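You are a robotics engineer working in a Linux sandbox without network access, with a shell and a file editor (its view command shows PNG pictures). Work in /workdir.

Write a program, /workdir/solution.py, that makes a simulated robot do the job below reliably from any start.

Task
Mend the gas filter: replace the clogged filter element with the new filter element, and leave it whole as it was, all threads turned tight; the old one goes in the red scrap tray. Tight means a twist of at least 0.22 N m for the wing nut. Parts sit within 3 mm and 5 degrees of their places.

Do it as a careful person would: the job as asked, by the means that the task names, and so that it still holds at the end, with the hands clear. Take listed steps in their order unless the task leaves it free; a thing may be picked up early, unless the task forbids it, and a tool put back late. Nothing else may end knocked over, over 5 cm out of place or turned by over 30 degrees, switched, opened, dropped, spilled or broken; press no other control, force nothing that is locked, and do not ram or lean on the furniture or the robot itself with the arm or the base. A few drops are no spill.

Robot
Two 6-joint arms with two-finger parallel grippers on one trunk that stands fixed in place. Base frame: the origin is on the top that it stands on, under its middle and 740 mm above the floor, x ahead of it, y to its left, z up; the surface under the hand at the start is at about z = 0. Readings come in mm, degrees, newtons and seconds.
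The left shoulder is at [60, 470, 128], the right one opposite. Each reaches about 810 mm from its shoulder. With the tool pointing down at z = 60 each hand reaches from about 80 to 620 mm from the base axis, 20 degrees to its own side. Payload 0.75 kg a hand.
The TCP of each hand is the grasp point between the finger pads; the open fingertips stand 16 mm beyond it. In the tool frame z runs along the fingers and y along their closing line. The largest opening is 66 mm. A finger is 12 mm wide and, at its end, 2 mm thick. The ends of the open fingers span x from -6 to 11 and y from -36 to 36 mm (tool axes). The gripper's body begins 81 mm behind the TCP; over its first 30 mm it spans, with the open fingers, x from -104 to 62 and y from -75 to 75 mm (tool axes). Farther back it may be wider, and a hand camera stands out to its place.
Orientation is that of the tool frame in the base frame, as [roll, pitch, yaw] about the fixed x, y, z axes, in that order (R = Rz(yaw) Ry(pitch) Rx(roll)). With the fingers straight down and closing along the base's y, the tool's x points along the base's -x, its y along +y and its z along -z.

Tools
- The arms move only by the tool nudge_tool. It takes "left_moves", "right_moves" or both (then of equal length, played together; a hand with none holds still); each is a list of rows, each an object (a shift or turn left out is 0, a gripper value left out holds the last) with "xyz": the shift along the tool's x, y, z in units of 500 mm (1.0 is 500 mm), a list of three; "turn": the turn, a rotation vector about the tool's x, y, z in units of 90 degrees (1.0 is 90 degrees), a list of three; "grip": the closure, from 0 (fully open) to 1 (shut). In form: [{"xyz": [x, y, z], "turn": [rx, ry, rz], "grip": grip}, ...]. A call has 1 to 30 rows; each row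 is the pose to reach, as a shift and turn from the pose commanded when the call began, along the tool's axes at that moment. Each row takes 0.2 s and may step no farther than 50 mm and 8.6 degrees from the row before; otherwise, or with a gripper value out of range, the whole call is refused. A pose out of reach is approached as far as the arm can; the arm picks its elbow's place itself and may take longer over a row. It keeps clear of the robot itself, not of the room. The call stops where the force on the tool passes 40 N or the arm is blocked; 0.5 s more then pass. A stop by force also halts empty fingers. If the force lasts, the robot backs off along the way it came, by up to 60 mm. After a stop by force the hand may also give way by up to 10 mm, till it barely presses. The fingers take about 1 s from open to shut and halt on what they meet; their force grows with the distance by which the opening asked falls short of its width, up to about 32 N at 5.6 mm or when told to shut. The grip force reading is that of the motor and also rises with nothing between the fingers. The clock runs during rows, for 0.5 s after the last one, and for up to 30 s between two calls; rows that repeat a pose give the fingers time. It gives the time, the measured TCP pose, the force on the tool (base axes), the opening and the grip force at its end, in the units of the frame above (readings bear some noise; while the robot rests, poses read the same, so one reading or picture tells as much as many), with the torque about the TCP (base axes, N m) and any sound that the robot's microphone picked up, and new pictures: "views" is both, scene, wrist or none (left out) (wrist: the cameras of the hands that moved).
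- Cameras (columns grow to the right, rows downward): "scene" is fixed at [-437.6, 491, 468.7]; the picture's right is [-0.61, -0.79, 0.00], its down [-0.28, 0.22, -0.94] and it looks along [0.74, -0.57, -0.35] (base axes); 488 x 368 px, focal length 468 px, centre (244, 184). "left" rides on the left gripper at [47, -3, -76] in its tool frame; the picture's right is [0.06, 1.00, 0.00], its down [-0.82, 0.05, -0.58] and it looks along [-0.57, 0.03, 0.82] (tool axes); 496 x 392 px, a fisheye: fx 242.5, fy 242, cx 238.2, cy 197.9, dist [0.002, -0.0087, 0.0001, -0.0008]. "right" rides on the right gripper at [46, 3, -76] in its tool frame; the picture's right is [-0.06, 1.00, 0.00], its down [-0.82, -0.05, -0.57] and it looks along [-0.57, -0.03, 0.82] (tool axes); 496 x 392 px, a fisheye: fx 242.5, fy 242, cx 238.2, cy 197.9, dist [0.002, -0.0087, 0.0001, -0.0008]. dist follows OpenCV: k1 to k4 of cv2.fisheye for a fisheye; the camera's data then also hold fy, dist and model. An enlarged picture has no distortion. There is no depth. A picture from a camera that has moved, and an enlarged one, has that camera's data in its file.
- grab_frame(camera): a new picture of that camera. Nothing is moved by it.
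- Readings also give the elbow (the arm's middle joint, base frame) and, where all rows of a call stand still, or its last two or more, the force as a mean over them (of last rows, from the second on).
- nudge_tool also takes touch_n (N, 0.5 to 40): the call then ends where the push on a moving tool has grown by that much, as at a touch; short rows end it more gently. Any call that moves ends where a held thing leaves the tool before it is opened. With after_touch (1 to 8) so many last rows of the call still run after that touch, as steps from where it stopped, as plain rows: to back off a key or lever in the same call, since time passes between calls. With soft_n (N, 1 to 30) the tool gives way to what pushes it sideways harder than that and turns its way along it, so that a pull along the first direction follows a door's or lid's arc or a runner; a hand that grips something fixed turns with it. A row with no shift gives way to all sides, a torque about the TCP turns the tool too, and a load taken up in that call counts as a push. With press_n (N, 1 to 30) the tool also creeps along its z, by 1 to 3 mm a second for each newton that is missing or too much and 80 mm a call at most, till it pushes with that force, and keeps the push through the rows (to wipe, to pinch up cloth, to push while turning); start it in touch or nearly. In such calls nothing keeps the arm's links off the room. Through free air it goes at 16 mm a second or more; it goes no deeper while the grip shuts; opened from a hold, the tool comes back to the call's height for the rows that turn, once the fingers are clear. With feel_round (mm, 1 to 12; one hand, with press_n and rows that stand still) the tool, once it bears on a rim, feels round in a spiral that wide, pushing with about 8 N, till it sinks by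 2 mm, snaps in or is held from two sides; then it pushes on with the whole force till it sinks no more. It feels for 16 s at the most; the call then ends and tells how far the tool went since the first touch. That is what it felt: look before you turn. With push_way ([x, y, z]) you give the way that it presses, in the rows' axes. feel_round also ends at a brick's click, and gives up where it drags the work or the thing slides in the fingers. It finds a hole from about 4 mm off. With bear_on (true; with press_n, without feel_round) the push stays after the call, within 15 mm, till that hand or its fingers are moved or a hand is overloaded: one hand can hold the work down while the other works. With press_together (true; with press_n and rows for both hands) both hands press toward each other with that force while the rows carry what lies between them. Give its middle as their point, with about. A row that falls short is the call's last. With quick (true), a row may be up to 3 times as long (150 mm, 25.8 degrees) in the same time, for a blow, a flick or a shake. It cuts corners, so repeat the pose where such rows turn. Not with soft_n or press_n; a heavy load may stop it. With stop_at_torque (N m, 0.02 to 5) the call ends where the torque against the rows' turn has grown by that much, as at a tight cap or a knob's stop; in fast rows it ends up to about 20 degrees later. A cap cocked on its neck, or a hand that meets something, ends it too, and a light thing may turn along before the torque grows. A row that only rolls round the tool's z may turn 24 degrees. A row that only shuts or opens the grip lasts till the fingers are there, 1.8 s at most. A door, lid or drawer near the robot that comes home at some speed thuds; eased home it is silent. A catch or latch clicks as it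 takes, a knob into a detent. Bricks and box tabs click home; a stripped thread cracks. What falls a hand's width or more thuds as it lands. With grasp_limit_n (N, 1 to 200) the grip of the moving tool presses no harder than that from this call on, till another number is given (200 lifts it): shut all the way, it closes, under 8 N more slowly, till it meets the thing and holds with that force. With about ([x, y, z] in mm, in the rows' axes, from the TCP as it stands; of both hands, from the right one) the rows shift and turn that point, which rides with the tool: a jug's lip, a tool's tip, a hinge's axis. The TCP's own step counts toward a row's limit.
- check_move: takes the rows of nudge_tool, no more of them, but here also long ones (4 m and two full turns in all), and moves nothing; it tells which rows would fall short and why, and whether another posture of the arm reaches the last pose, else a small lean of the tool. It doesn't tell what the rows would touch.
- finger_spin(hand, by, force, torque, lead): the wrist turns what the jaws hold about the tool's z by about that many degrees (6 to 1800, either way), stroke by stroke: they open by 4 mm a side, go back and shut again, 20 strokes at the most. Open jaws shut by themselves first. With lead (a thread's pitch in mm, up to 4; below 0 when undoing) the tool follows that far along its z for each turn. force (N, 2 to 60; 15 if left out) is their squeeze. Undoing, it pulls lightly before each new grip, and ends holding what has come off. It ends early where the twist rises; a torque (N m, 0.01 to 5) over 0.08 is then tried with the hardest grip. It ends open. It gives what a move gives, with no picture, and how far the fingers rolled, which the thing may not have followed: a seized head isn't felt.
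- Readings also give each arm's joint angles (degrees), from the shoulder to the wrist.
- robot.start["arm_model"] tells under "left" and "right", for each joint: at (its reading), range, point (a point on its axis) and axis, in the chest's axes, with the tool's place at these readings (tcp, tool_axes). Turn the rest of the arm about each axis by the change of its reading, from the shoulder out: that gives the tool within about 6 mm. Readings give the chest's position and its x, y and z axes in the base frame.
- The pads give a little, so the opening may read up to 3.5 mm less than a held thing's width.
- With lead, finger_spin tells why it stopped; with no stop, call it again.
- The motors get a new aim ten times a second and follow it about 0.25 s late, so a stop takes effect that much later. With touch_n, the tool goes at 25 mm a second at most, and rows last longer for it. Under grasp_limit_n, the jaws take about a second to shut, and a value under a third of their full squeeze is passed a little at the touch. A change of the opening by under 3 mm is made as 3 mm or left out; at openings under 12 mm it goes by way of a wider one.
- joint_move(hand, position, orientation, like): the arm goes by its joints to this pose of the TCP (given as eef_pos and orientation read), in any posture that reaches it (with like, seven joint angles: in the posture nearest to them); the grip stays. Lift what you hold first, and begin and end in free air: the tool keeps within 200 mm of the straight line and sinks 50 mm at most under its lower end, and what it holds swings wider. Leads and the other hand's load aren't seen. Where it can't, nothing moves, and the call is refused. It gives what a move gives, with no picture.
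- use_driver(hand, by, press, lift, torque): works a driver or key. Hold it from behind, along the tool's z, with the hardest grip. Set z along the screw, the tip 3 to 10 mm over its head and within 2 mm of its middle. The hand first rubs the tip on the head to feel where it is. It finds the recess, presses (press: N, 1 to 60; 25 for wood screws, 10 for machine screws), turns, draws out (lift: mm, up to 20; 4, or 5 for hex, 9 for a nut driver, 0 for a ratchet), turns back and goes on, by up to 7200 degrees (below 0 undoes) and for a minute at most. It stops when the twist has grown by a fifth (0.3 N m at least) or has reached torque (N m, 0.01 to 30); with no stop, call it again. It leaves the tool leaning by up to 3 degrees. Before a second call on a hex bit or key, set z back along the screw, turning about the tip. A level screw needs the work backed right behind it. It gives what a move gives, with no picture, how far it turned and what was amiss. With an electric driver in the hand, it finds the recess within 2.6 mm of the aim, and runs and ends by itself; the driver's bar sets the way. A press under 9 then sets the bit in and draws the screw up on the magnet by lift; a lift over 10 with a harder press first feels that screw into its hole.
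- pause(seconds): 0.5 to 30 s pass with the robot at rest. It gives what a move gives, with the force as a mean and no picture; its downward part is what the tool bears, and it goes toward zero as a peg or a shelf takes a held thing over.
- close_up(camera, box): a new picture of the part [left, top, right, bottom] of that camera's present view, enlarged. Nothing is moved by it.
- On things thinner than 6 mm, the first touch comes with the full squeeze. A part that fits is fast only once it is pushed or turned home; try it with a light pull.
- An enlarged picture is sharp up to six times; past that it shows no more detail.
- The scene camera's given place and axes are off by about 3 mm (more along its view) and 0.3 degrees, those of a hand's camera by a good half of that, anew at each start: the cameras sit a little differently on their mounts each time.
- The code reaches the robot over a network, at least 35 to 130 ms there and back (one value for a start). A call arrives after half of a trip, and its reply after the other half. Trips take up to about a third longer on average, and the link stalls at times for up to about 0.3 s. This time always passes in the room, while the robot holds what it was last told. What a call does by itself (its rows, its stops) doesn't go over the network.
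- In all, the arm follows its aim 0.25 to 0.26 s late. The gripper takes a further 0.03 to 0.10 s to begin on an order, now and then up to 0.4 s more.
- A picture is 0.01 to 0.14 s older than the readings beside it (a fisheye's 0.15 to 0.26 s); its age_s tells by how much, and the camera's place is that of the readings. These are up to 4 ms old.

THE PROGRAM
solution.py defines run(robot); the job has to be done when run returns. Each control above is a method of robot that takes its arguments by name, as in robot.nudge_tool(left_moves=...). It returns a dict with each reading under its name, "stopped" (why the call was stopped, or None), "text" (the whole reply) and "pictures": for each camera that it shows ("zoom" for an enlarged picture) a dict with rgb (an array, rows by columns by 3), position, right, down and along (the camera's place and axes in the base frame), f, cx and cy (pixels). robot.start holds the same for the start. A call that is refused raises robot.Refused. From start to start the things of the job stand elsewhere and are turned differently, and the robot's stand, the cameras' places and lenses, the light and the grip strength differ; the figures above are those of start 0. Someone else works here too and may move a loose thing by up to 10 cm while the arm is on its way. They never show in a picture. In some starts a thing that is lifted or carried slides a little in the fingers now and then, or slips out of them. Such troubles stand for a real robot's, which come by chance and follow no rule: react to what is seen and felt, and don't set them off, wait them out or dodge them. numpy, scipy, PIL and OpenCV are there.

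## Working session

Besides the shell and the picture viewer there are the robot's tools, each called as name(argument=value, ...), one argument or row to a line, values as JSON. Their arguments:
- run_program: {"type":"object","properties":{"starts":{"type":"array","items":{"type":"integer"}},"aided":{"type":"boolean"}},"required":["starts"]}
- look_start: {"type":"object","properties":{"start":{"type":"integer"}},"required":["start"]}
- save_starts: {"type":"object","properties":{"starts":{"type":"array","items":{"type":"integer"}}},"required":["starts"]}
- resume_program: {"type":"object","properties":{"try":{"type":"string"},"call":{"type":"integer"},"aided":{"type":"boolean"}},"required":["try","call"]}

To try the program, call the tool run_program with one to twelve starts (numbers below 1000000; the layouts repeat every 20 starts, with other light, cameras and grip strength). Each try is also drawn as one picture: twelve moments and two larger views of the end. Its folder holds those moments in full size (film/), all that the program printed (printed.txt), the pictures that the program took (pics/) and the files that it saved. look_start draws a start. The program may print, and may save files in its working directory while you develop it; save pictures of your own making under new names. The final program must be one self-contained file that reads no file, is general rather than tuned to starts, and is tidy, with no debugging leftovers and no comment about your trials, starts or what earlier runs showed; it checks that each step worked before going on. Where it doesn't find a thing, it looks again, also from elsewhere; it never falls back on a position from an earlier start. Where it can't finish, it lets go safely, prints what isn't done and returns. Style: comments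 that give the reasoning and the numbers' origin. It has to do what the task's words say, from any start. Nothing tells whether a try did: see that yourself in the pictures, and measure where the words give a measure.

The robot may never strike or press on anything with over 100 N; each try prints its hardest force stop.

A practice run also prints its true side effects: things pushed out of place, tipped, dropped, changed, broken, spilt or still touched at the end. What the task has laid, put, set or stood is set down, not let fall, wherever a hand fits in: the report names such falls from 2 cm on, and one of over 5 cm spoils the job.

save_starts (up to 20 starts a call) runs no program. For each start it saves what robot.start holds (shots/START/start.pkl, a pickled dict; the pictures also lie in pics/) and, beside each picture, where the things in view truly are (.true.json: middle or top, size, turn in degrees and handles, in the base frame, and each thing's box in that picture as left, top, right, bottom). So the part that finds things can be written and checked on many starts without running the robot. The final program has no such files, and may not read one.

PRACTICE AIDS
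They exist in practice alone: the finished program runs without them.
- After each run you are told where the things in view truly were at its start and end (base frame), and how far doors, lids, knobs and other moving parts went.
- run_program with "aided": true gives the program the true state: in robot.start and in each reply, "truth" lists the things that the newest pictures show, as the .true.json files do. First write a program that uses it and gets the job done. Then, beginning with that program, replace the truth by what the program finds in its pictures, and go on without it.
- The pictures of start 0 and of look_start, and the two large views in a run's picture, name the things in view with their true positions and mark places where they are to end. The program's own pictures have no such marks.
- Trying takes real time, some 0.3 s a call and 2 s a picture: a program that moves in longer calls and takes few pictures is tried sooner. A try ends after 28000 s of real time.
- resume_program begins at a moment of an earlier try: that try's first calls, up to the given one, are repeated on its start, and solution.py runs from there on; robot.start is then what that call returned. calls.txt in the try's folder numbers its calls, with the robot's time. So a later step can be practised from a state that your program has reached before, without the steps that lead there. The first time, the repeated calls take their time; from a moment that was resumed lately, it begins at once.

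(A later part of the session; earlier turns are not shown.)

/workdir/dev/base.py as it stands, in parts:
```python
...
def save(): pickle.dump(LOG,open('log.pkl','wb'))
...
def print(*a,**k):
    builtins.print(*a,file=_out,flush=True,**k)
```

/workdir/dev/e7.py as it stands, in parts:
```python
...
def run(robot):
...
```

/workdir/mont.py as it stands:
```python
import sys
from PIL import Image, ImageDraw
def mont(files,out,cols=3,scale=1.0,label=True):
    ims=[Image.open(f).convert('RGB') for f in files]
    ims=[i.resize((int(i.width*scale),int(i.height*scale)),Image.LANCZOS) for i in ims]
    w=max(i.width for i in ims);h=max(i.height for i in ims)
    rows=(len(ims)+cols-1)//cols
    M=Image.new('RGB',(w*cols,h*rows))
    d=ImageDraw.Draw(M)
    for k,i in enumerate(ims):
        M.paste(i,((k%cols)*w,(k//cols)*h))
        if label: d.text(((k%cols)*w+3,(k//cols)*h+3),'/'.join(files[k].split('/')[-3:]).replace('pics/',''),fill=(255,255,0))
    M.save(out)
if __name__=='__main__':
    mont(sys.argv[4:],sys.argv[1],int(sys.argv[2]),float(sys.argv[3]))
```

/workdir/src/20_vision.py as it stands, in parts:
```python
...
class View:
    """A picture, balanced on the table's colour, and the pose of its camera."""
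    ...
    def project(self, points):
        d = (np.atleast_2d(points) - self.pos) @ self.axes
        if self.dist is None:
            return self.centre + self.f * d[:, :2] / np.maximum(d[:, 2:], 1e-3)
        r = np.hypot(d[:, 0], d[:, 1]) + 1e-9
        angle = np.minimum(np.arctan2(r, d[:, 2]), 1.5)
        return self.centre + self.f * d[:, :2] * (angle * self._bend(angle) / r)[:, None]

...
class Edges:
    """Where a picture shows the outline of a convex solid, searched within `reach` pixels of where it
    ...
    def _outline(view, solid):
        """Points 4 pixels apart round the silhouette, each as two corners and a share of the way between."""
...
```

```bash
cd /workdir && tail -n +12 runs/012_start0/dbg.txt | cut -c1-190
```

```text
[27] ready 0 pos [270.96 -57.94 121.27] rot [ -0.12  -0.04 -66.71] F [1.9 5.6 0.5] T [-0.21  0.03  0.01] w 49.9 0.1 q6 129.26 t 35.3 
[28]   shut pos [270.56 -57.85 121.16] rot [ -0.03  -0.09 -66.51] F [2.  3.5 0.7] T [-0.2   0.22  0.  ] w 13.0 31.9 q6 129.15 t 36.7 
[29]   rolled pos [270.05 -54.79 121.69] rot [  0.06   0.08 112.79] F [ 0.4  0.9 -0.2] T [ 0.21 -0.14 -0.01] w 13.0 31.6 q6 -49.71 t 38.8 
[31] stroke [270.49 -53.9  121.54] w 13.0  data/007_stroke.pkl
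[32]   open pos [270.56 -55.07 121.69] rot [ -0.1    0.04 113.1 ] F [1.6 4.7 0.8] T [-0.13  0.2   0.  ] w 49.9 0.0 q6 -49.99 t 41.1 
[36] ready 1 pos [271.28 -58.53 120.86] rot [  0.12  -0.06 -66.71] F [4.6 8.7 1.2] T [-0.21  0.05  0.01] w 49.9 0.0 q6 129.22 t 45.6 
[37]   shut pos [270.87 -58.34 120.97] rot [ -0.     0.14 -66.61] F [0.9 2.4 0.1] T [-0.1  -0.06  0.05] w 13.0 32.1 q6 129.05 t 47.0 
[38]   rolled pos [269.64 -54.21 121.58] rot [  0.31  -0.64 112.89] F [-0.6 -1.  -2.8] T [ 0.33  0.03 -0.04] w 13.0 31.9 q6 -49.81 t 49.1 
[39]   open pos [269.67 -55.   121.68] rot [  0.01  -0.46 113.49] F [ 1.6  2.9 -1.6] T [ 0.15  0.02 -0.04] w 49.9 0.0 q6 -50.31 t 50.3 
[43] ready 2 pos [270.79 -59.04 120.37] rot [ -0.35  -0.02 -66.71] F [ 5.6 10.2  0.4] T [-0.22  0.06 -0.01] w 49.9 0.2 q6 129.19 t 54.8 
[44]   shut pos [270.88 -58.74 120.37] rot [ -0.21   0.02 -66.71] F [ 4.4  9.7 -0.1] T [-0.34  0.11  0.  ] w 13.0 32.4 q6 129.18 t 56.1 
[45]   rolled pos [269.43 -53.91 121.08] rot [  0.37  -0.54 112.99] F [ 0.8  3.1 -1.5] T [ 0.36 -0.08 -0.02] w 13.0 32.1 q6 -49.91 t 58.4 
[46]   open pos [269.04 -54.02 121.08] rot [  0.44  -0.44 113.09] F [-2.  -2.7 -1.7] T [ 0.12 -0.17 -0.01] w 49.9 0.1 q6 -50.01 t 60.4 
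[49] ready 3 pos [271.08 -58.24 122.26] rot [  0.15  -0.2  -67.11] F [ 0.5  0.4 -2. ] T [ 0.16 -0.15  0.01] w 49.9 0.0 q6 129.75 t 64.1 
[50]   shut pos [270.47 -57.96 122.56] rot [  0.12  -0.06 -66.91] F [-0.9 -0.5  0.3] T [-0.01 -0.07  0.02] w 13.0 32.0 q6 129.54 t 65.4 
[51]   rolled pos [269.83 -54.72 123.17] rot [  0.24  -0.73 112.09] F [-0.2 -1.3 -1.7] T [ 0.26  0.05 -0.07] w 13.0 31.7 q6 -49.01 t 67.6 
[53] stroke [270.24 -53.72 122.87] w 13.0  data/008_stroke.pkl
[54]   open pos [269.37 -56.03 124.47] rot [ -0.03  -0.29 112.7 ] F [-3.5 -4.3 -2.8] T [ 0.19 -0.03 -0.01] w 49.9 0.0 q6 -49.52 t 69.9 
[57] ready 4 pos [271.67 -57.91 121.17] rot [ -0.21   0.02 -66.91] F [ 2.7  6.  -0.2] T [-0.05  0.07  0.  ] w 49.9 0.0 q6 129.34 t 73.7 
[58]   shut pos [270.67 -58.04 120.87] rot [ -0.3    0.07 -66.81] F [ 1.4  4.1 -0.2] T [-0.26  0.04  0.02] w 13.0 31.7 q6 129.3 t 75.0 
[59]   rolled pos [269.83 -54.4  121.79] rot [  0.16   0.02 112.49] F [-0.6  1.  -0.4] T [ 0.34 -0.18 -0.06] w 13.0 31.9 q6 -49.41 t 77.2 
[60]   open pos [270.35 -54.78 121.89] rot [ -0.    -0.03 112.89] F [ 2.   1.7 -1.4] T [ 0.14  0.02 -0.03] w 49.9 0.2 q6 -49.8 t 78.4 
[64] ready 5 pos [271.16 -57.84 122.76] rot [  0.12  -0.06 -66.71] F [-0.7 -0.2 -1.7] T [ 0.12 -0.18  0.06] w 49.9 0.0 q6 129.27 t 82.8 
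[65]   shut pos [270.66 -58.05 123.37] rot [ -0.01   0.14 -66.71] F [0.  1.5 0.1] T [-0.09 -0.07 -0.03] w 13.0 31.7 q6 129.18 t 84.4 
[66]   rolled pos [269.94 -54.6  123.78] rot [  0.17  -0.41 112.89] F [ 0.1  0.1 -0.1] T [ 0.21 -0.03 -0.04] w 13.0 32.2 q6 -49.81 t 86.6 
[67]   open pos [270.46 -54.88 123.88] rot [ -0.05  -0.56 113.29] F [ 0.6  0.9 -0.9] T [ 0.22 -0.04 -0.01] w 49.9 0.0 q6 -50.15 t 87.8 
[71] ready 6 pos [270.69 -59.25 122.46] rot [ -0.2    0.02 -66.41] F [-0.4  0.2 -2.3] T [ 0.12 -0.18  0.  ] w 49.9 0.0 q6 128.87 t 92.3 
[72]   shut pos [270.98 -58.74 122.57] rot [ -0.     0.14 -66.51] F [2.8 6.8 1.1] T [-0.25  0.05  0.  ] w 13.0 31.9 q6 128.91 t 93.7 
[73]   rolled pos [269.53 -54.21 123.18] rot [  0.21  -0.58 112.89] F [ 2.4  6.  -0.5] T [ 0.33 -0.07 -0.04] w 13.0 31.9 q6 -49.75 t 96.0 
[75] stroke [269.97 -53.16 122.95] w 13.0  data/009_stroke.pkl
[76]   open pos [269.   -56.22 123.28] rot [  0.02   0.23 113.5 ] F [ 0.1  1.2 -2.1] T [ 0.23 -0.03 -0.04] w 49.9 0.1 q6 -50.36 t 98.3 
[80] ready 7 pos [270.34 -57.16 123.46] rot [  0.12  -0.06 -66.81] F [4.2 8.1 1. ] T [-0.13  0.18  0.01] w 49.9 0.0 q6 129.5 t 102.9 
[81]   shut pos [270.34 -57.27 123.46] rot [  0.15  -0.2  -66.71] F [2.7 6.  0. ] T [-0.01  0.11 -0.02] w 13.0 32.3 q6 129.48 t 104.3 
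[82]   rolled pos [270.06 -55.3  124.48] rot [ -0.03  -0.29 112.9 ] F [-0.6 -0.5 -1.4] T [ 0.3  -0.2   0.01] w 13.0 31.8 q6 -49.76 t 106.4 
[83]   open pos [270.28 -55.79 124.48] rot [ -0.23  -0.17 113.2 ] F [-1.4 -2.7 -3.5] T [ 0.17 -0.15  0.02] w 49.9 0.1 q6 -50.02 t 107.8 
[86] ready 8 pos [270.82 -56.45 123.97] rot [  0.21  -0.11 -66.5 ] F [ 0.   2.5 -1.1] T [ 0.13 -0.18  0.  ] w 49.9 0.1 q6 129.22 t 111.5 
[87]   shut pos [270.03 -56.97 124.07] rot [  0.03  -0.   -66.51] F [-0.4  1.7  0. ] T [-0.03 -0.08 -0.03] w 13.0 31.8 q6 129.2 t 112.9 
[88]   rolled pos [270.26 -55.69 124.58] rot [  0.2   -0.15 112.5 ] F [-1.7 -2.8 -0.1] T [ 0.23 -0.07 -0.05] w 13.0 32.0 q6 -49.54 t 115.0 
[89]   open pos [270.68 -56.08 125.08] rot [ -0.07  -0.13 112.8 ] F [-2.2 -3.5 -3.1] T [ 0.23 -0.03  0.01] w 49.9 0.1 q6 -49.77 t 116.2 
[95] ready 9 pos [271.06 -58.34 125.46] rot [  0.09   0.09 -66.6 ] F [4.5 7.  1.1] T [-0.23  0.02  0.01] w 49.9 0.0 q6 129.06 t 122.3 
[96]   shut pos [270.97 -58.74 125.47] rot [ -0.04   0.29 -66.5 ] F [0.8 2.4 0.7] T [-0.14 -0.06 -0.02] w 13.0 31.3 q6 128.82 t 123.7 
[97]   rolled pos [269.54 -54.41 126.48] rot [  0.34  -0.38 113.2 ] F [  0.8   2.4 -11.2] T [ 0.46 -0.05 -0.04] w 13.0 32.4 q6 -50.14 t 126.4 
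[99] stroke [270.21 -53.62 126.32] w 13.0  data/010_stroke.pkl
[100]   relaxed pos [269.54 -54.41 126.48] rot [  0.3   -0.22 113.3 ] F [ -0.2   3.  -10.7] T [ 0.46 -0.03 -0.04] w 13.0 31.8 q6 -50.24 t 128.3 
[101]   open pos [269.14 -54.42 126.48] rot [  0.3   -0.22 113.4 ] F [-1.6 -2.  -2. ] T [ 0.15 -0.19 -0.01] w 49.9 0.1 q6 -50.29 t 130.3 
[105] ready 10 pos [271.04 -57.35 125.97] rot [  0.32   0.07 -66.6 ] F [3.4 6.8 1.7] T [-0.25  0.01 -0.03] w 49.9 0.1 q6 129.15 t 135.0 
[106]   shut pos [270.44 -57.47 125.76] rot [  0.26  -0.02 -66.6 ] F [1.7 2.6 0. ] T [-0.04  0.18  0.02] w 13.0 32.0 q6 129.26 t 136.3 
[107]   rolled pos [269.95 -55.11 126.68] rot [  0.14  -0.25 112.7 ] F [-0.5 -0.3 -9.5] T [ 0.33 -0.1  -0.04] w 13.0 32.3 q6 -49.63 t 139.1 
[109] stroke [270.55 -54.26 126.33] w 13.0  data/011_stroke.pkl
[110]   relaxed pos [269.94 -55.01 126.68] rot [  0.1   -0.09 112.7 ] F [ 0.4 -0.1 -8.4] T [ 0.31 -0.12 -0.05] w 13.0 32.1 q6 -49.62 t 141.0 
[111]   open pos [269.98 -56.1  129.08] rot [ -0.18   0.36 113.4 ] F [ 0.5  1.  -1.6] T [-0.01 -0.03  0.  ] w 49.9 0.1 q6 -50.28 t 142.2 
[115] ready 11 pos [269.85 -57.79 127.16] rot [  0.26  -0.02 -66.6 ] F [-2.8 -5.4 -2.9] T [ 0.24  0.02 -0.01] w 49.9 0.1 q6 129.31 t 146.9 
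[116]   shut pos [270.34 -57.47 127.26] rot [  0.41   0.01 -66.7 ] F [ 0.3 -0.7  0. ] T [-0.09 -0.05 -0.02] w 13.0 32.5 q6 129.36 t 148.1 
[117]   rolled pos [269.37 -55.93 130.28] rot [ -0.24   0.26 113.21] F [ 0.1 -1.5 -4.1] T [ 0.17 -0.02 -0.03] w 13.0 31.9 q6 -49.96 t 150.9 
[119] stroke [269.97 -54.99 130.  ] w 13.0  data/012_stroke.pkl
[120]   relaxed pos [269.26 -55.63 130.58] rot [ -0.14   0.2  113.21] F [ 0.1  0.  -3.2] T [ 0.21  0.01 -0.02] w 13.0 32.0 q6 -49.98 t 152.8 
[121]   open pos [269.56 -55.32 131.08] rot [ -0.2    0.09 113.51] F [ 0.6 -0.2 -2.6] T [ 0.05 -0.12 -0.01] w 49.9 0.0 q6 -50.26 t 153.9 
[127] ready 12 pos [270.32 -56.87 127.26] rot [ -0.03  -0.09 -66.4 ] F [1.  1.7 0.3] T [-0.2   0.    0.02] w 49.9 0.0 q6 129.12 t 160.1 
[128]   shut pos [270.12 -56.88 127.47] rot [ -0.06   0.05 -66.4 ] F [ 1.6  1.2 -0.4] T [-0.05 -0.03  0.05] w 13.0 32.3 q6 129.05 t 161.5 
[129]   rolled pos [268.9  -54.37 153.27] rot [  0.19   0.27 113.64] F [-1.9 -3.1 -3.3] T [ 0.13 -0.15  0.02] w 13.0 31.9 q6 -50.47 t 164.2 
[131] stroke [269.88 -53.44 153.33] w 13.0  data/013_stroke.pkl
[134] nutheld [267.98 -53.1  165.43] w 13.0  data/014_nutheld.pkl
[135]    truth wing nut [268.0, -59.0, 157.0] yaw 91.0 tilt 0 [147.0, 166.0] 
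[138] nutheld [ 206.9  -199.06  167.99] w 13.0  data/015_nutheld.pkl
[141] nutheld [ 205.12 -195.39   46.53] w 13.0  data/016_nutheld.pkl
[143]   pressed [-0.28 -0.11 -4.08] pos [ 206.31 -197.57   18.76] rot [-0.04  0.22  0.19] F [-0.1  0.1  3.2] T [-0.18  0.17 -0.06] w 13.0 32.0 q6 61.61 t 178.3 
[145] nutdown [ 206.5  -198.14   18.28] w 13.0  data/017_nutdown.pkl
[146]   open pos [ 207.35 -198.94   17.84] rot [-0.32 -0.19 -0.02] F [1.  1.  2.4] T [-0.17  0.16  0.  ] w 45.1 0.1 q6 62.29 t 180.7 
[148] nutfree [ 207.43 -199.34   17.69] w 45.1  data/018_nutfree.pkl
[153] nuttable [ 206.05 -196.95   47.27] w 66.0  data/019_nuttable.pkl
[156] nuttable [ 205.9  -195.75   45.5 ] w 66.0  data/020_nuttable.pkl
[159] nuttable [ 204.58 -198.91   46.61] w 66.0  data/021_nuttable.pkl
[162] nuttable [ 205.61 -197.62   86.22] w 66.0  data/022_nuttable.pkl
[163]    truth wing nut [201.0, -198.0, 10.0] yaw -22.0 tilt 0 [0.0, 19.0] 
[167] sight [-0.22  0.03 -0.15 -0.02 -0.01  0.03] [234  24   5  20  27  17  17  11   0] [0.15 0.22 0.11 0.07 0.06 0.03] fits/023_sight.jpg
[169] washer [272.81 -54.35 150.55] w 66.0  data/024_washer.pkl
[178] washer [273.98 -55.55 113.69] w 44.0  data/025_washer.pkl
[179]   shut pos [274.47 -55.67 113.98] rot [ 0.01 -0.08 -0.01] F [2.7 4.1 0.1] T [-0.1  -0.09  0.06] w 21.1 9.8 q6 62.34 t 215.0 
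[181] washerheld [274.1  -55.82 113.68] w 21.1  data/026_washerheld.pkl
[182]    truth red fibre washer [270.0, -59.0, 102.0] yaw -89.0 tilt 0 [100.0, 103.0] 
[182]    truth washer stand [330.0, -300.0, 13.0] yaw -90.0 tilt 0 [0.0, 25.0] 
[183] lifted pos [274.13 -55.51 135.97] rot [-0.6   0.21  0.12] F [ 0.3  1.7 -5.1] T [ 0.16 -0.18  0.02] w 21.1 10.0 q6 62.26 t 218.2 
[185] washerheld [273.97 -55.58 136.49] w 21.1  data/027_washerheld.pkl
[186]    truth red fibre washer [270.0, -59.0, 125.0] yaw -89.0 tilt 1 [123.0, 126.0] 
[186]    truth washer stand [330.0, -300.0, 13.0] yaw -90.0 tilt 0 [0.0, 25.0] 
[190] stand [ 340.24 -294.38  154.61] w 21.1  data/028_stand.pkl
[192] washerheld [ 340.35 -294.27  154.72] w 21.1  data/029_washerheld.pkl
[195] stand [ 359.45 -293.71   67.76] w 21.1  data/030_stand.pkl
[199] stand [ 338.56 -294.5    47.43] w 21.1  data/031_stand.pkl
[201] washerheld [ 338.47 -294.59   47.43] w 21.1  data/032_washerheld.pkl
[202]    truth red fibre washer [328.0, -300.0, 35.0] yaw -89.0 tilt 0 [34.0, 37.0] 
[202]    truth washer stand [330.0, -300.0, 13.0] yaw -90.0 tilt 0 [0.0, 25.0] 
[203]   pressed [ 0.75  0.63 -2.1 ] pos [ 339.22 -293.96   45.33] rot [ 0.29 -0.72  0.03] F [3.1 1.9 2.1] T [-0.07  0.22 -0.05] w 21.1 10.2 q6 32.01 t 233.7 
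[205] washerdown [ 339.15 -293.67   45.23] w 21.1  data/033_washerdown.pkl
[206]    truth red fibre washer [329.0, -299.0, 33.0] yaw -89.0 tilt 1 [31.0, 34.0] 
[206]    truth washer stand [330.0, -300.0, 13.0] yaw -90.0 tilt 0 [0.0, 25.0] 
[209] washerfree [ 338.75 -294.26   43.94] w 44.2  data/034_washerfree.pkl
[210]    truth red fibre washer [330.0, -300.0, 23.0] yaw -89.0 tilt 0 [21.0, 24.0] 
[210]    truth washer stand [330.0, -300.0, 13.0] yaw -90.0 tilt 0 [0.0, 25.0] 
[214] stand [ 337.62 -293.78   65.48] w 66.0  data/035_stand.pkl
[221] sight [-0.14  0.11  0.1   0.01 -0.03  0.01] [234  24   2  19  27  18  17  11   0] [0.16 0.23 0.11 0.08 0.06 0.03] fits/036_sight.jpg
[223] bowl [272.04 -55.98 150.3 ] w 66.0  data/037_bowl.pkl
[228]   shut pos [274.01 -55.91  89.33] rot [-0.49 -0.11  0.26] F [ 0.2 -0.4  0.7] T [ 0.14 -0.21  0.04] w 47.1 24.5 q6 62.28 t 256.3 
[230] bowlheld [274.06 -56.17  89.07] w 47.1  data/038_bowlheld.pkl
[231] lifted pos [272.77 -55.47 161.57] rot [-0.    0.42  0.26] F [ 0.5  2.2 -4.2] T [ 0.13 -0.17  0.01] w 47.1 24.5 q6 62.04 t 260.8 
[233] bowlheld [272.64 -55.11 163.04] w 47.1  data/039_bowlheld.pkl
[234]    truth new filter element [367.0, -25.0, 16.0] yaw 37.0 tilt 0 [0.0, 32.0] 
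[234]    truth filter bowl [269.0, -59.0, 151.0] yaw -89.0 tilt 1 [128.0, 174.0] 
[234]    truth clogged filter element [270.0, -60.0, 70.0] yaw -90.0 tilt 0 [54.0, 86.0] 
[237] bowlheld [ 296.75 -207.63  166.76] w 47.1  data/040_bowlheld.pkl
[239]   pressed [ 0.03 -0.3  -4.49] pos [ 296.88 -204.35   38.19] rot [-0.27  0.26 -0.06] F [ 0.1 -0.3  2.5] T [-0.15  0.19 -0.02] w 47.1 24.0 q6 48.16 t 268.7 
[242] bowlfree [ 296.64 -203.97   37.47] w 66.0  data/041_bowlfree.pkl
[246] bowltable [ 295.76 -204.9    96.23] w 66.0  data/042_bowltable.pkl
[249] table [ 296.07 -204.91  165.17] w 66.0  data/043_table.pkl
[252] sight [-0.08  0.09  0.16  0.01 -0.01  0.03] [243  25  41  24  28  18  17  11   0] [0.14 0.18 0.1  0.06 0.06 0.03] fits/044_sight.jpg
[254] old [273.05 -53.79 149.66] w 66.0  data/045_old.pkl
[255]    truth new filter element [367.0, -25.0, 16.0] yaw 37.0 tilt 0 [0.0, 32.0] 
[255]    truth filter bowl [289.0, -208.0, 23.0] yaw -89.0 tilt 0 [0.0, 46.0] 
[255]    truth clogged filter element [270.0, -60.0, 70.0] yaw -90.0 tilt 0 [54.0, 86.0] 
[258] old [271.83 -53.42 141.05] w 66.0  data/046_old.pkl
```

```bash
cd /workdir && cat > dev/dm.py <<'EOF'
# montage of kept data: python3 dev/dm.py out cols scale files
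import sys,pickle,numpy as np
from PIL import Image,ImageDraw
out,cols,scale=sys.argv[1],int(sys.argv[2]),float(sys.argv[3]);files=sys.argv[4:]
ims=[]
for f in files:
    if f.endswith('pkl'): i=Image.fromarray(np.clip(pickle.load(open(f,'rb'))['view']['rgb'],0,255).astype(np.uint8))
    else: i=Image.open(f).convert('RGB')
    ims.append(i.resize((int(i.width*scale),int(i.height*scale)),Image.LANCZOS))
w=max(i.width for i in ims);h=max(i.height for i in ims)
M=Image.new('RGB',(w*cols,h*((len(ims)+cols-1)//cols)));d=ImageDraw.Draw(M)
for k,i in enumerate(ims):
    M.paste(i,((k%cols)*w,(k//cols)*h));p=files[k].split('/');d.text(((k%cols)*w+3,(k//cols)*h+3),(p[-3]+' ' if len(p)>2 else '')+p[-1][:-4],fill=(255,255,0))
M.save(out)
EOF
D=runs/012_start0/data; python3 dev/dm.py /tmp/m.png 4 0.8 $D/007* $D/01[2-9]* $D/02[0-2]*;  python3 dev/dm.py /tmp/m2.png 4 0.8 $D/02[4-9]* $D/03[0-5]*; python3 dev/dm.py /tmp/m3.png 4 0.8 $D/03[7-9]* $D/04*
```

```text
(no output)
```

View /tmp/m.png

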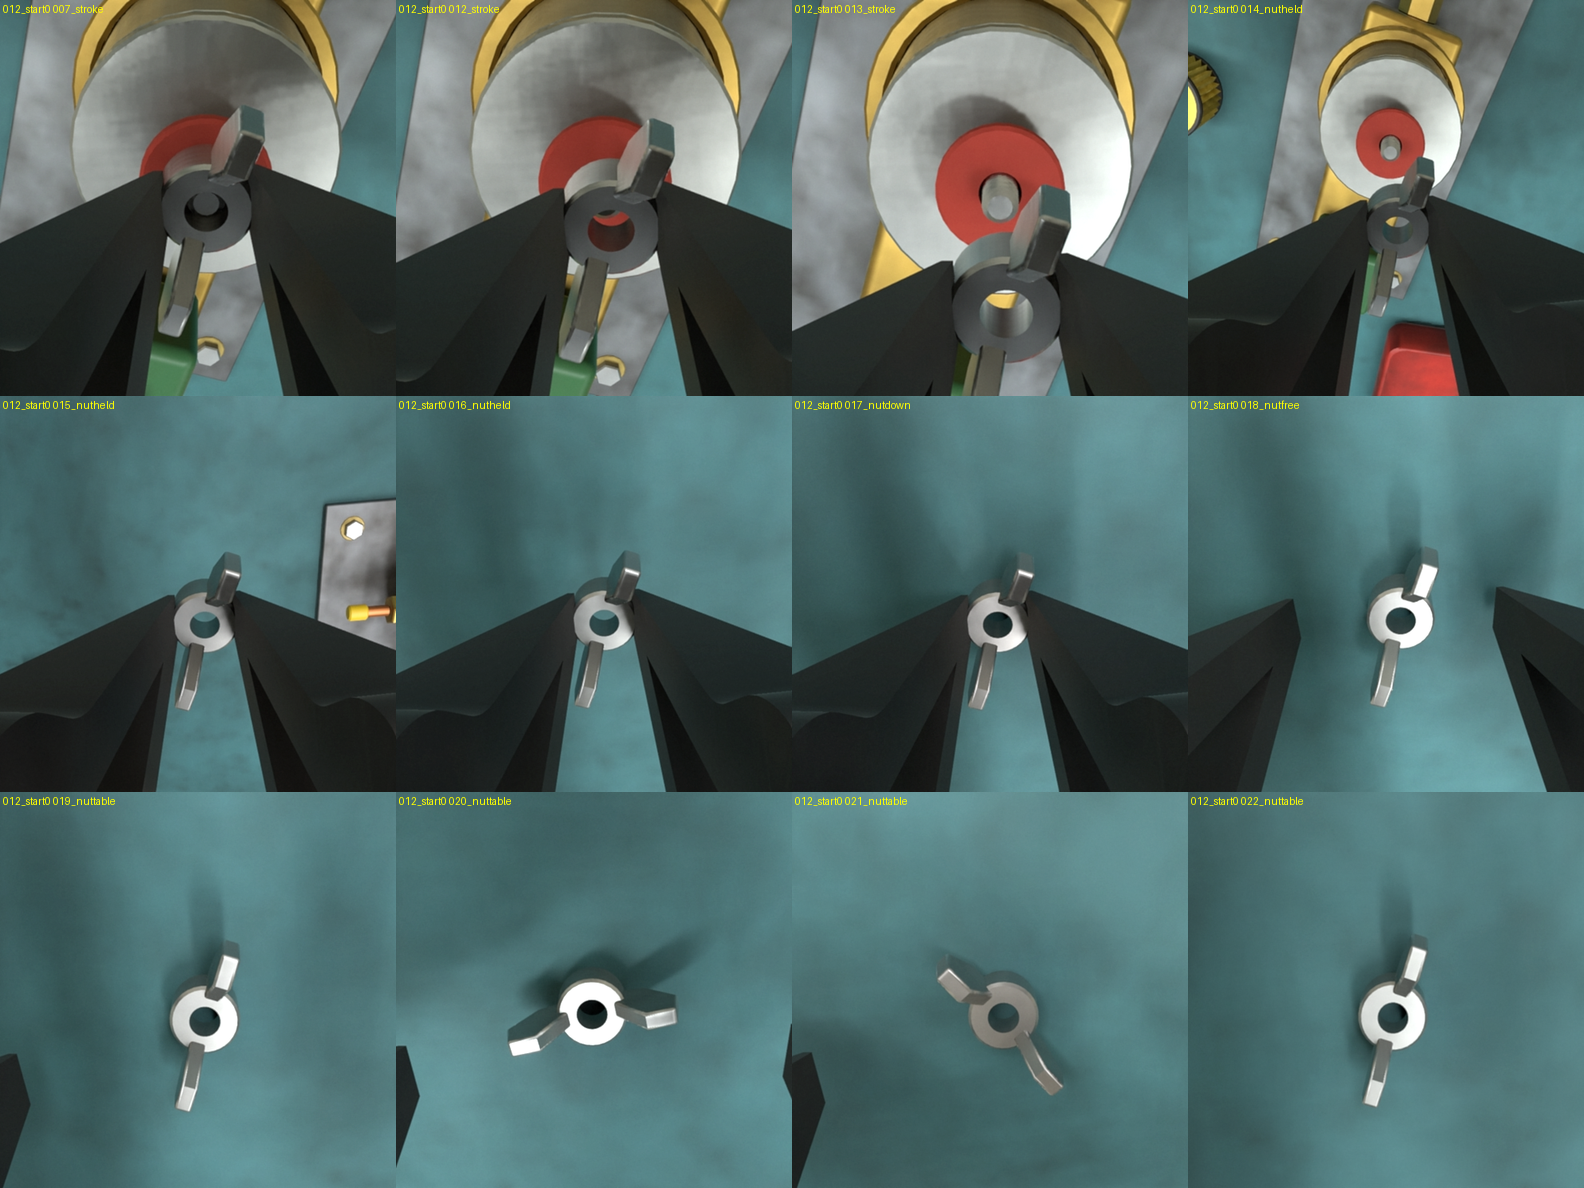

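View /tmp/m2.png

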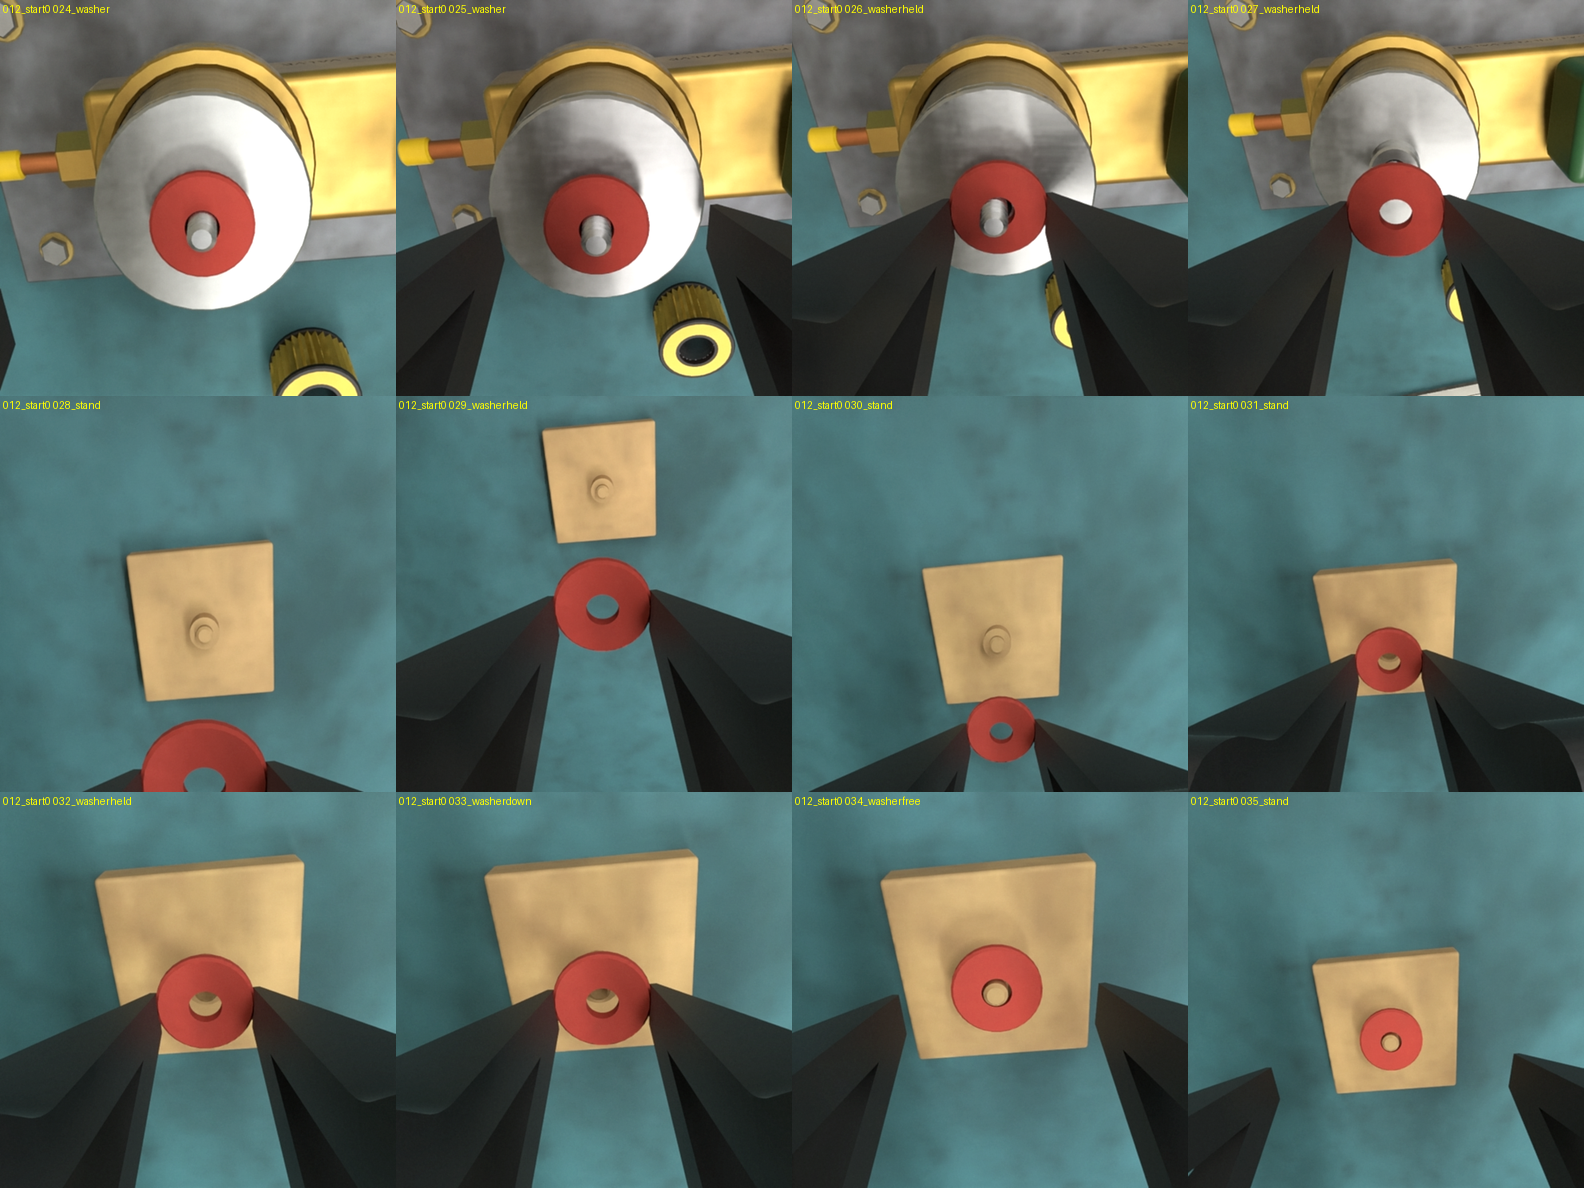

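View /tmp/m3.png

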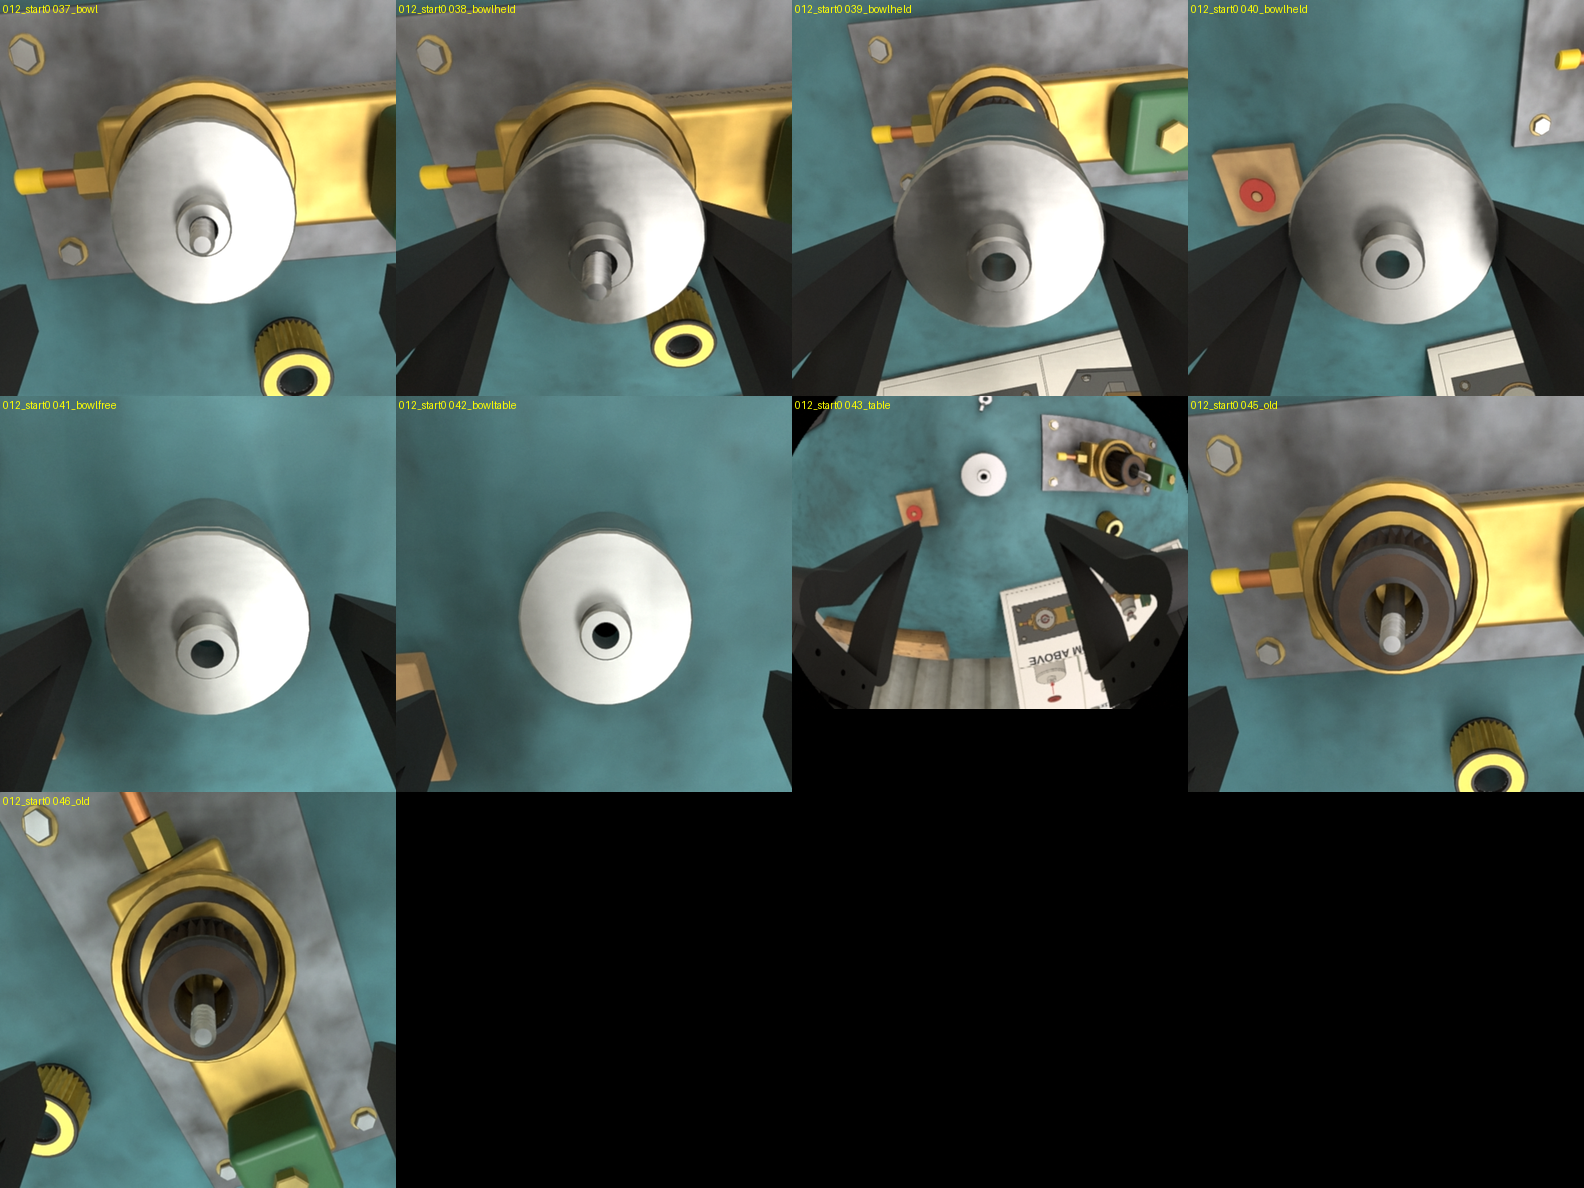

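```bash
cd /workdir && cat > dev/lib.py <<'EOF'
import sys,os,glob,pickle,json
import numpy as np
_src=''.join(open(f).read() for f in sorted(glob.glob('/workdir/src/*.py')))+open('/workdir/dev/hook.py').read()
exec(compile(_src,'src','exec'),globals())
def load(f):
    d=pickle.load(open(f,'rb'));v=View.__new__(View);v.__dict__.update(d['view']);d['v']=v;return d
def draw(v,solids,scale=2,col=(255,0,255),im=None,crop=None):
    if im is None: im=cv2.resize(np.clip(v.rgb,0,255).astype(np.uint8),None,fx=scale,fy=scale,interpolation=cv2.INTER_CUBIC)
    for V in solids:
        a,b,t=Edges._outline(v,V)
        for p in v.project(V[a]*(1-t)+V[b]*t):
            if np.abs(p).max()<2000: cv2.circle(im,tuple(int(x) for x in np.round((p+.5)*scale-.5)),1 if scale>1 else 0,col,-1)
    return im
def tile(ims,out,cols=3):
    w=max(i.shape[1] for i in ims);h=max(i.shape[0] for i in ims)
    M=np.zeros((h*((len(ims)+cols-1)//cols),w*cols,3),np.uint8)
    for k,i in enumerate(ims): M[(k//cols)*h:(k//cols)*h+i.shape[0],(k%cols)*w:(k%cols)*w+i.shape[1]]=i
    Image.fromarray(M).save(out)
def crop(im,v,P,half,scale):
    u=((v.project(P)[0]+.5)*scale).astype(int);x0=max(u[0]-half,0);y0=max(u[1]-half,0)
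    return im[y0:y0+2*half,x0:x0+2*half]
EOF
cat > /tmp/a.py <<'EOF'
exec(open('/workdir/dev/lib.py').read())
D='runs/012_start0/data/'
ims=[]
for n in ('019_nuttable','020_nuttable','021_nuttable'):
    d=load(D+n+'.pkl');v=d['v'];print(v.f,v.pos,v.size)
    ims.append(cv2.resize(np.clip(v.rgb[160:420,120:380],0,255).astype(np.uint8),None,fx=2,fy=2,interpolation=cv2.INTER_CUBIC))
for f,b in (('runs/010_start0/pics/143_zoom.png',(160,70,330,240)),('runs/010_start0/pics/217_zoom.png',(190,150,450,350)),('runs/012_start0/pics/'+sorted(x for x in os.listdir('runs/012_start0/pics') if x.endswith('png'))[-1],(0,0,496,496))):
    i=Image.open(f).convert('RGB').crop(b);s=520/max(i.size);ims.append(np.array(i.resize((int(i.width*s),int(i.height*s)),Image.BICUBIC)))
tile(ims,'/tmp/m.png',3)
EOF
python3 /tmp/a.py; ls runs/012_start0/pics/*.png | wc -l; python3 - <<'EOF'
import json,glob
fs=[f for f in sorted(glob.glob('/workdir/runs/012_start0/pics/*.png'))]
from PIL import Image
sc=[f for f in fs if Image.open(f).size[0]==488]
print(sc)
import subprocess
subprocess.run(['python3','/workdir/mont.py','/tmp/m2.png','4','0.8']+sc[1:])
EOF
```

```text
[708.9 708.9] [ 159.94 -193.26  124.15] [496 496]
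[700.8 700.8] [ 180.13 -233.98  122.48] [496 496]
[703.5 703.5] [ 183.83 -157.18  123.29] [496 496]
59
['/workdir/runs/012_start0/pics/000_scene.png', '/workdir/runs/012_start0/pics/160_zoom.png', '/workdir/runs/012_start0/pics/191_zoom.png', '/workdir/runs/012_start0/pics/212_zoom.png', '/workdir/runs/012_start0/pics/216_zoom.png', '/workdir/runs/012_start0/pics/233_zoom.png', '/workdir/runs/012_start0/pics/237_zoom.png', '/workdir/runs/012_start0/pics/241_zoom.png', '/workdir/runs/012_start0/pics/267_zoom.png', '/workdir/runs/012_start0/pics/290_zoom.png']
```

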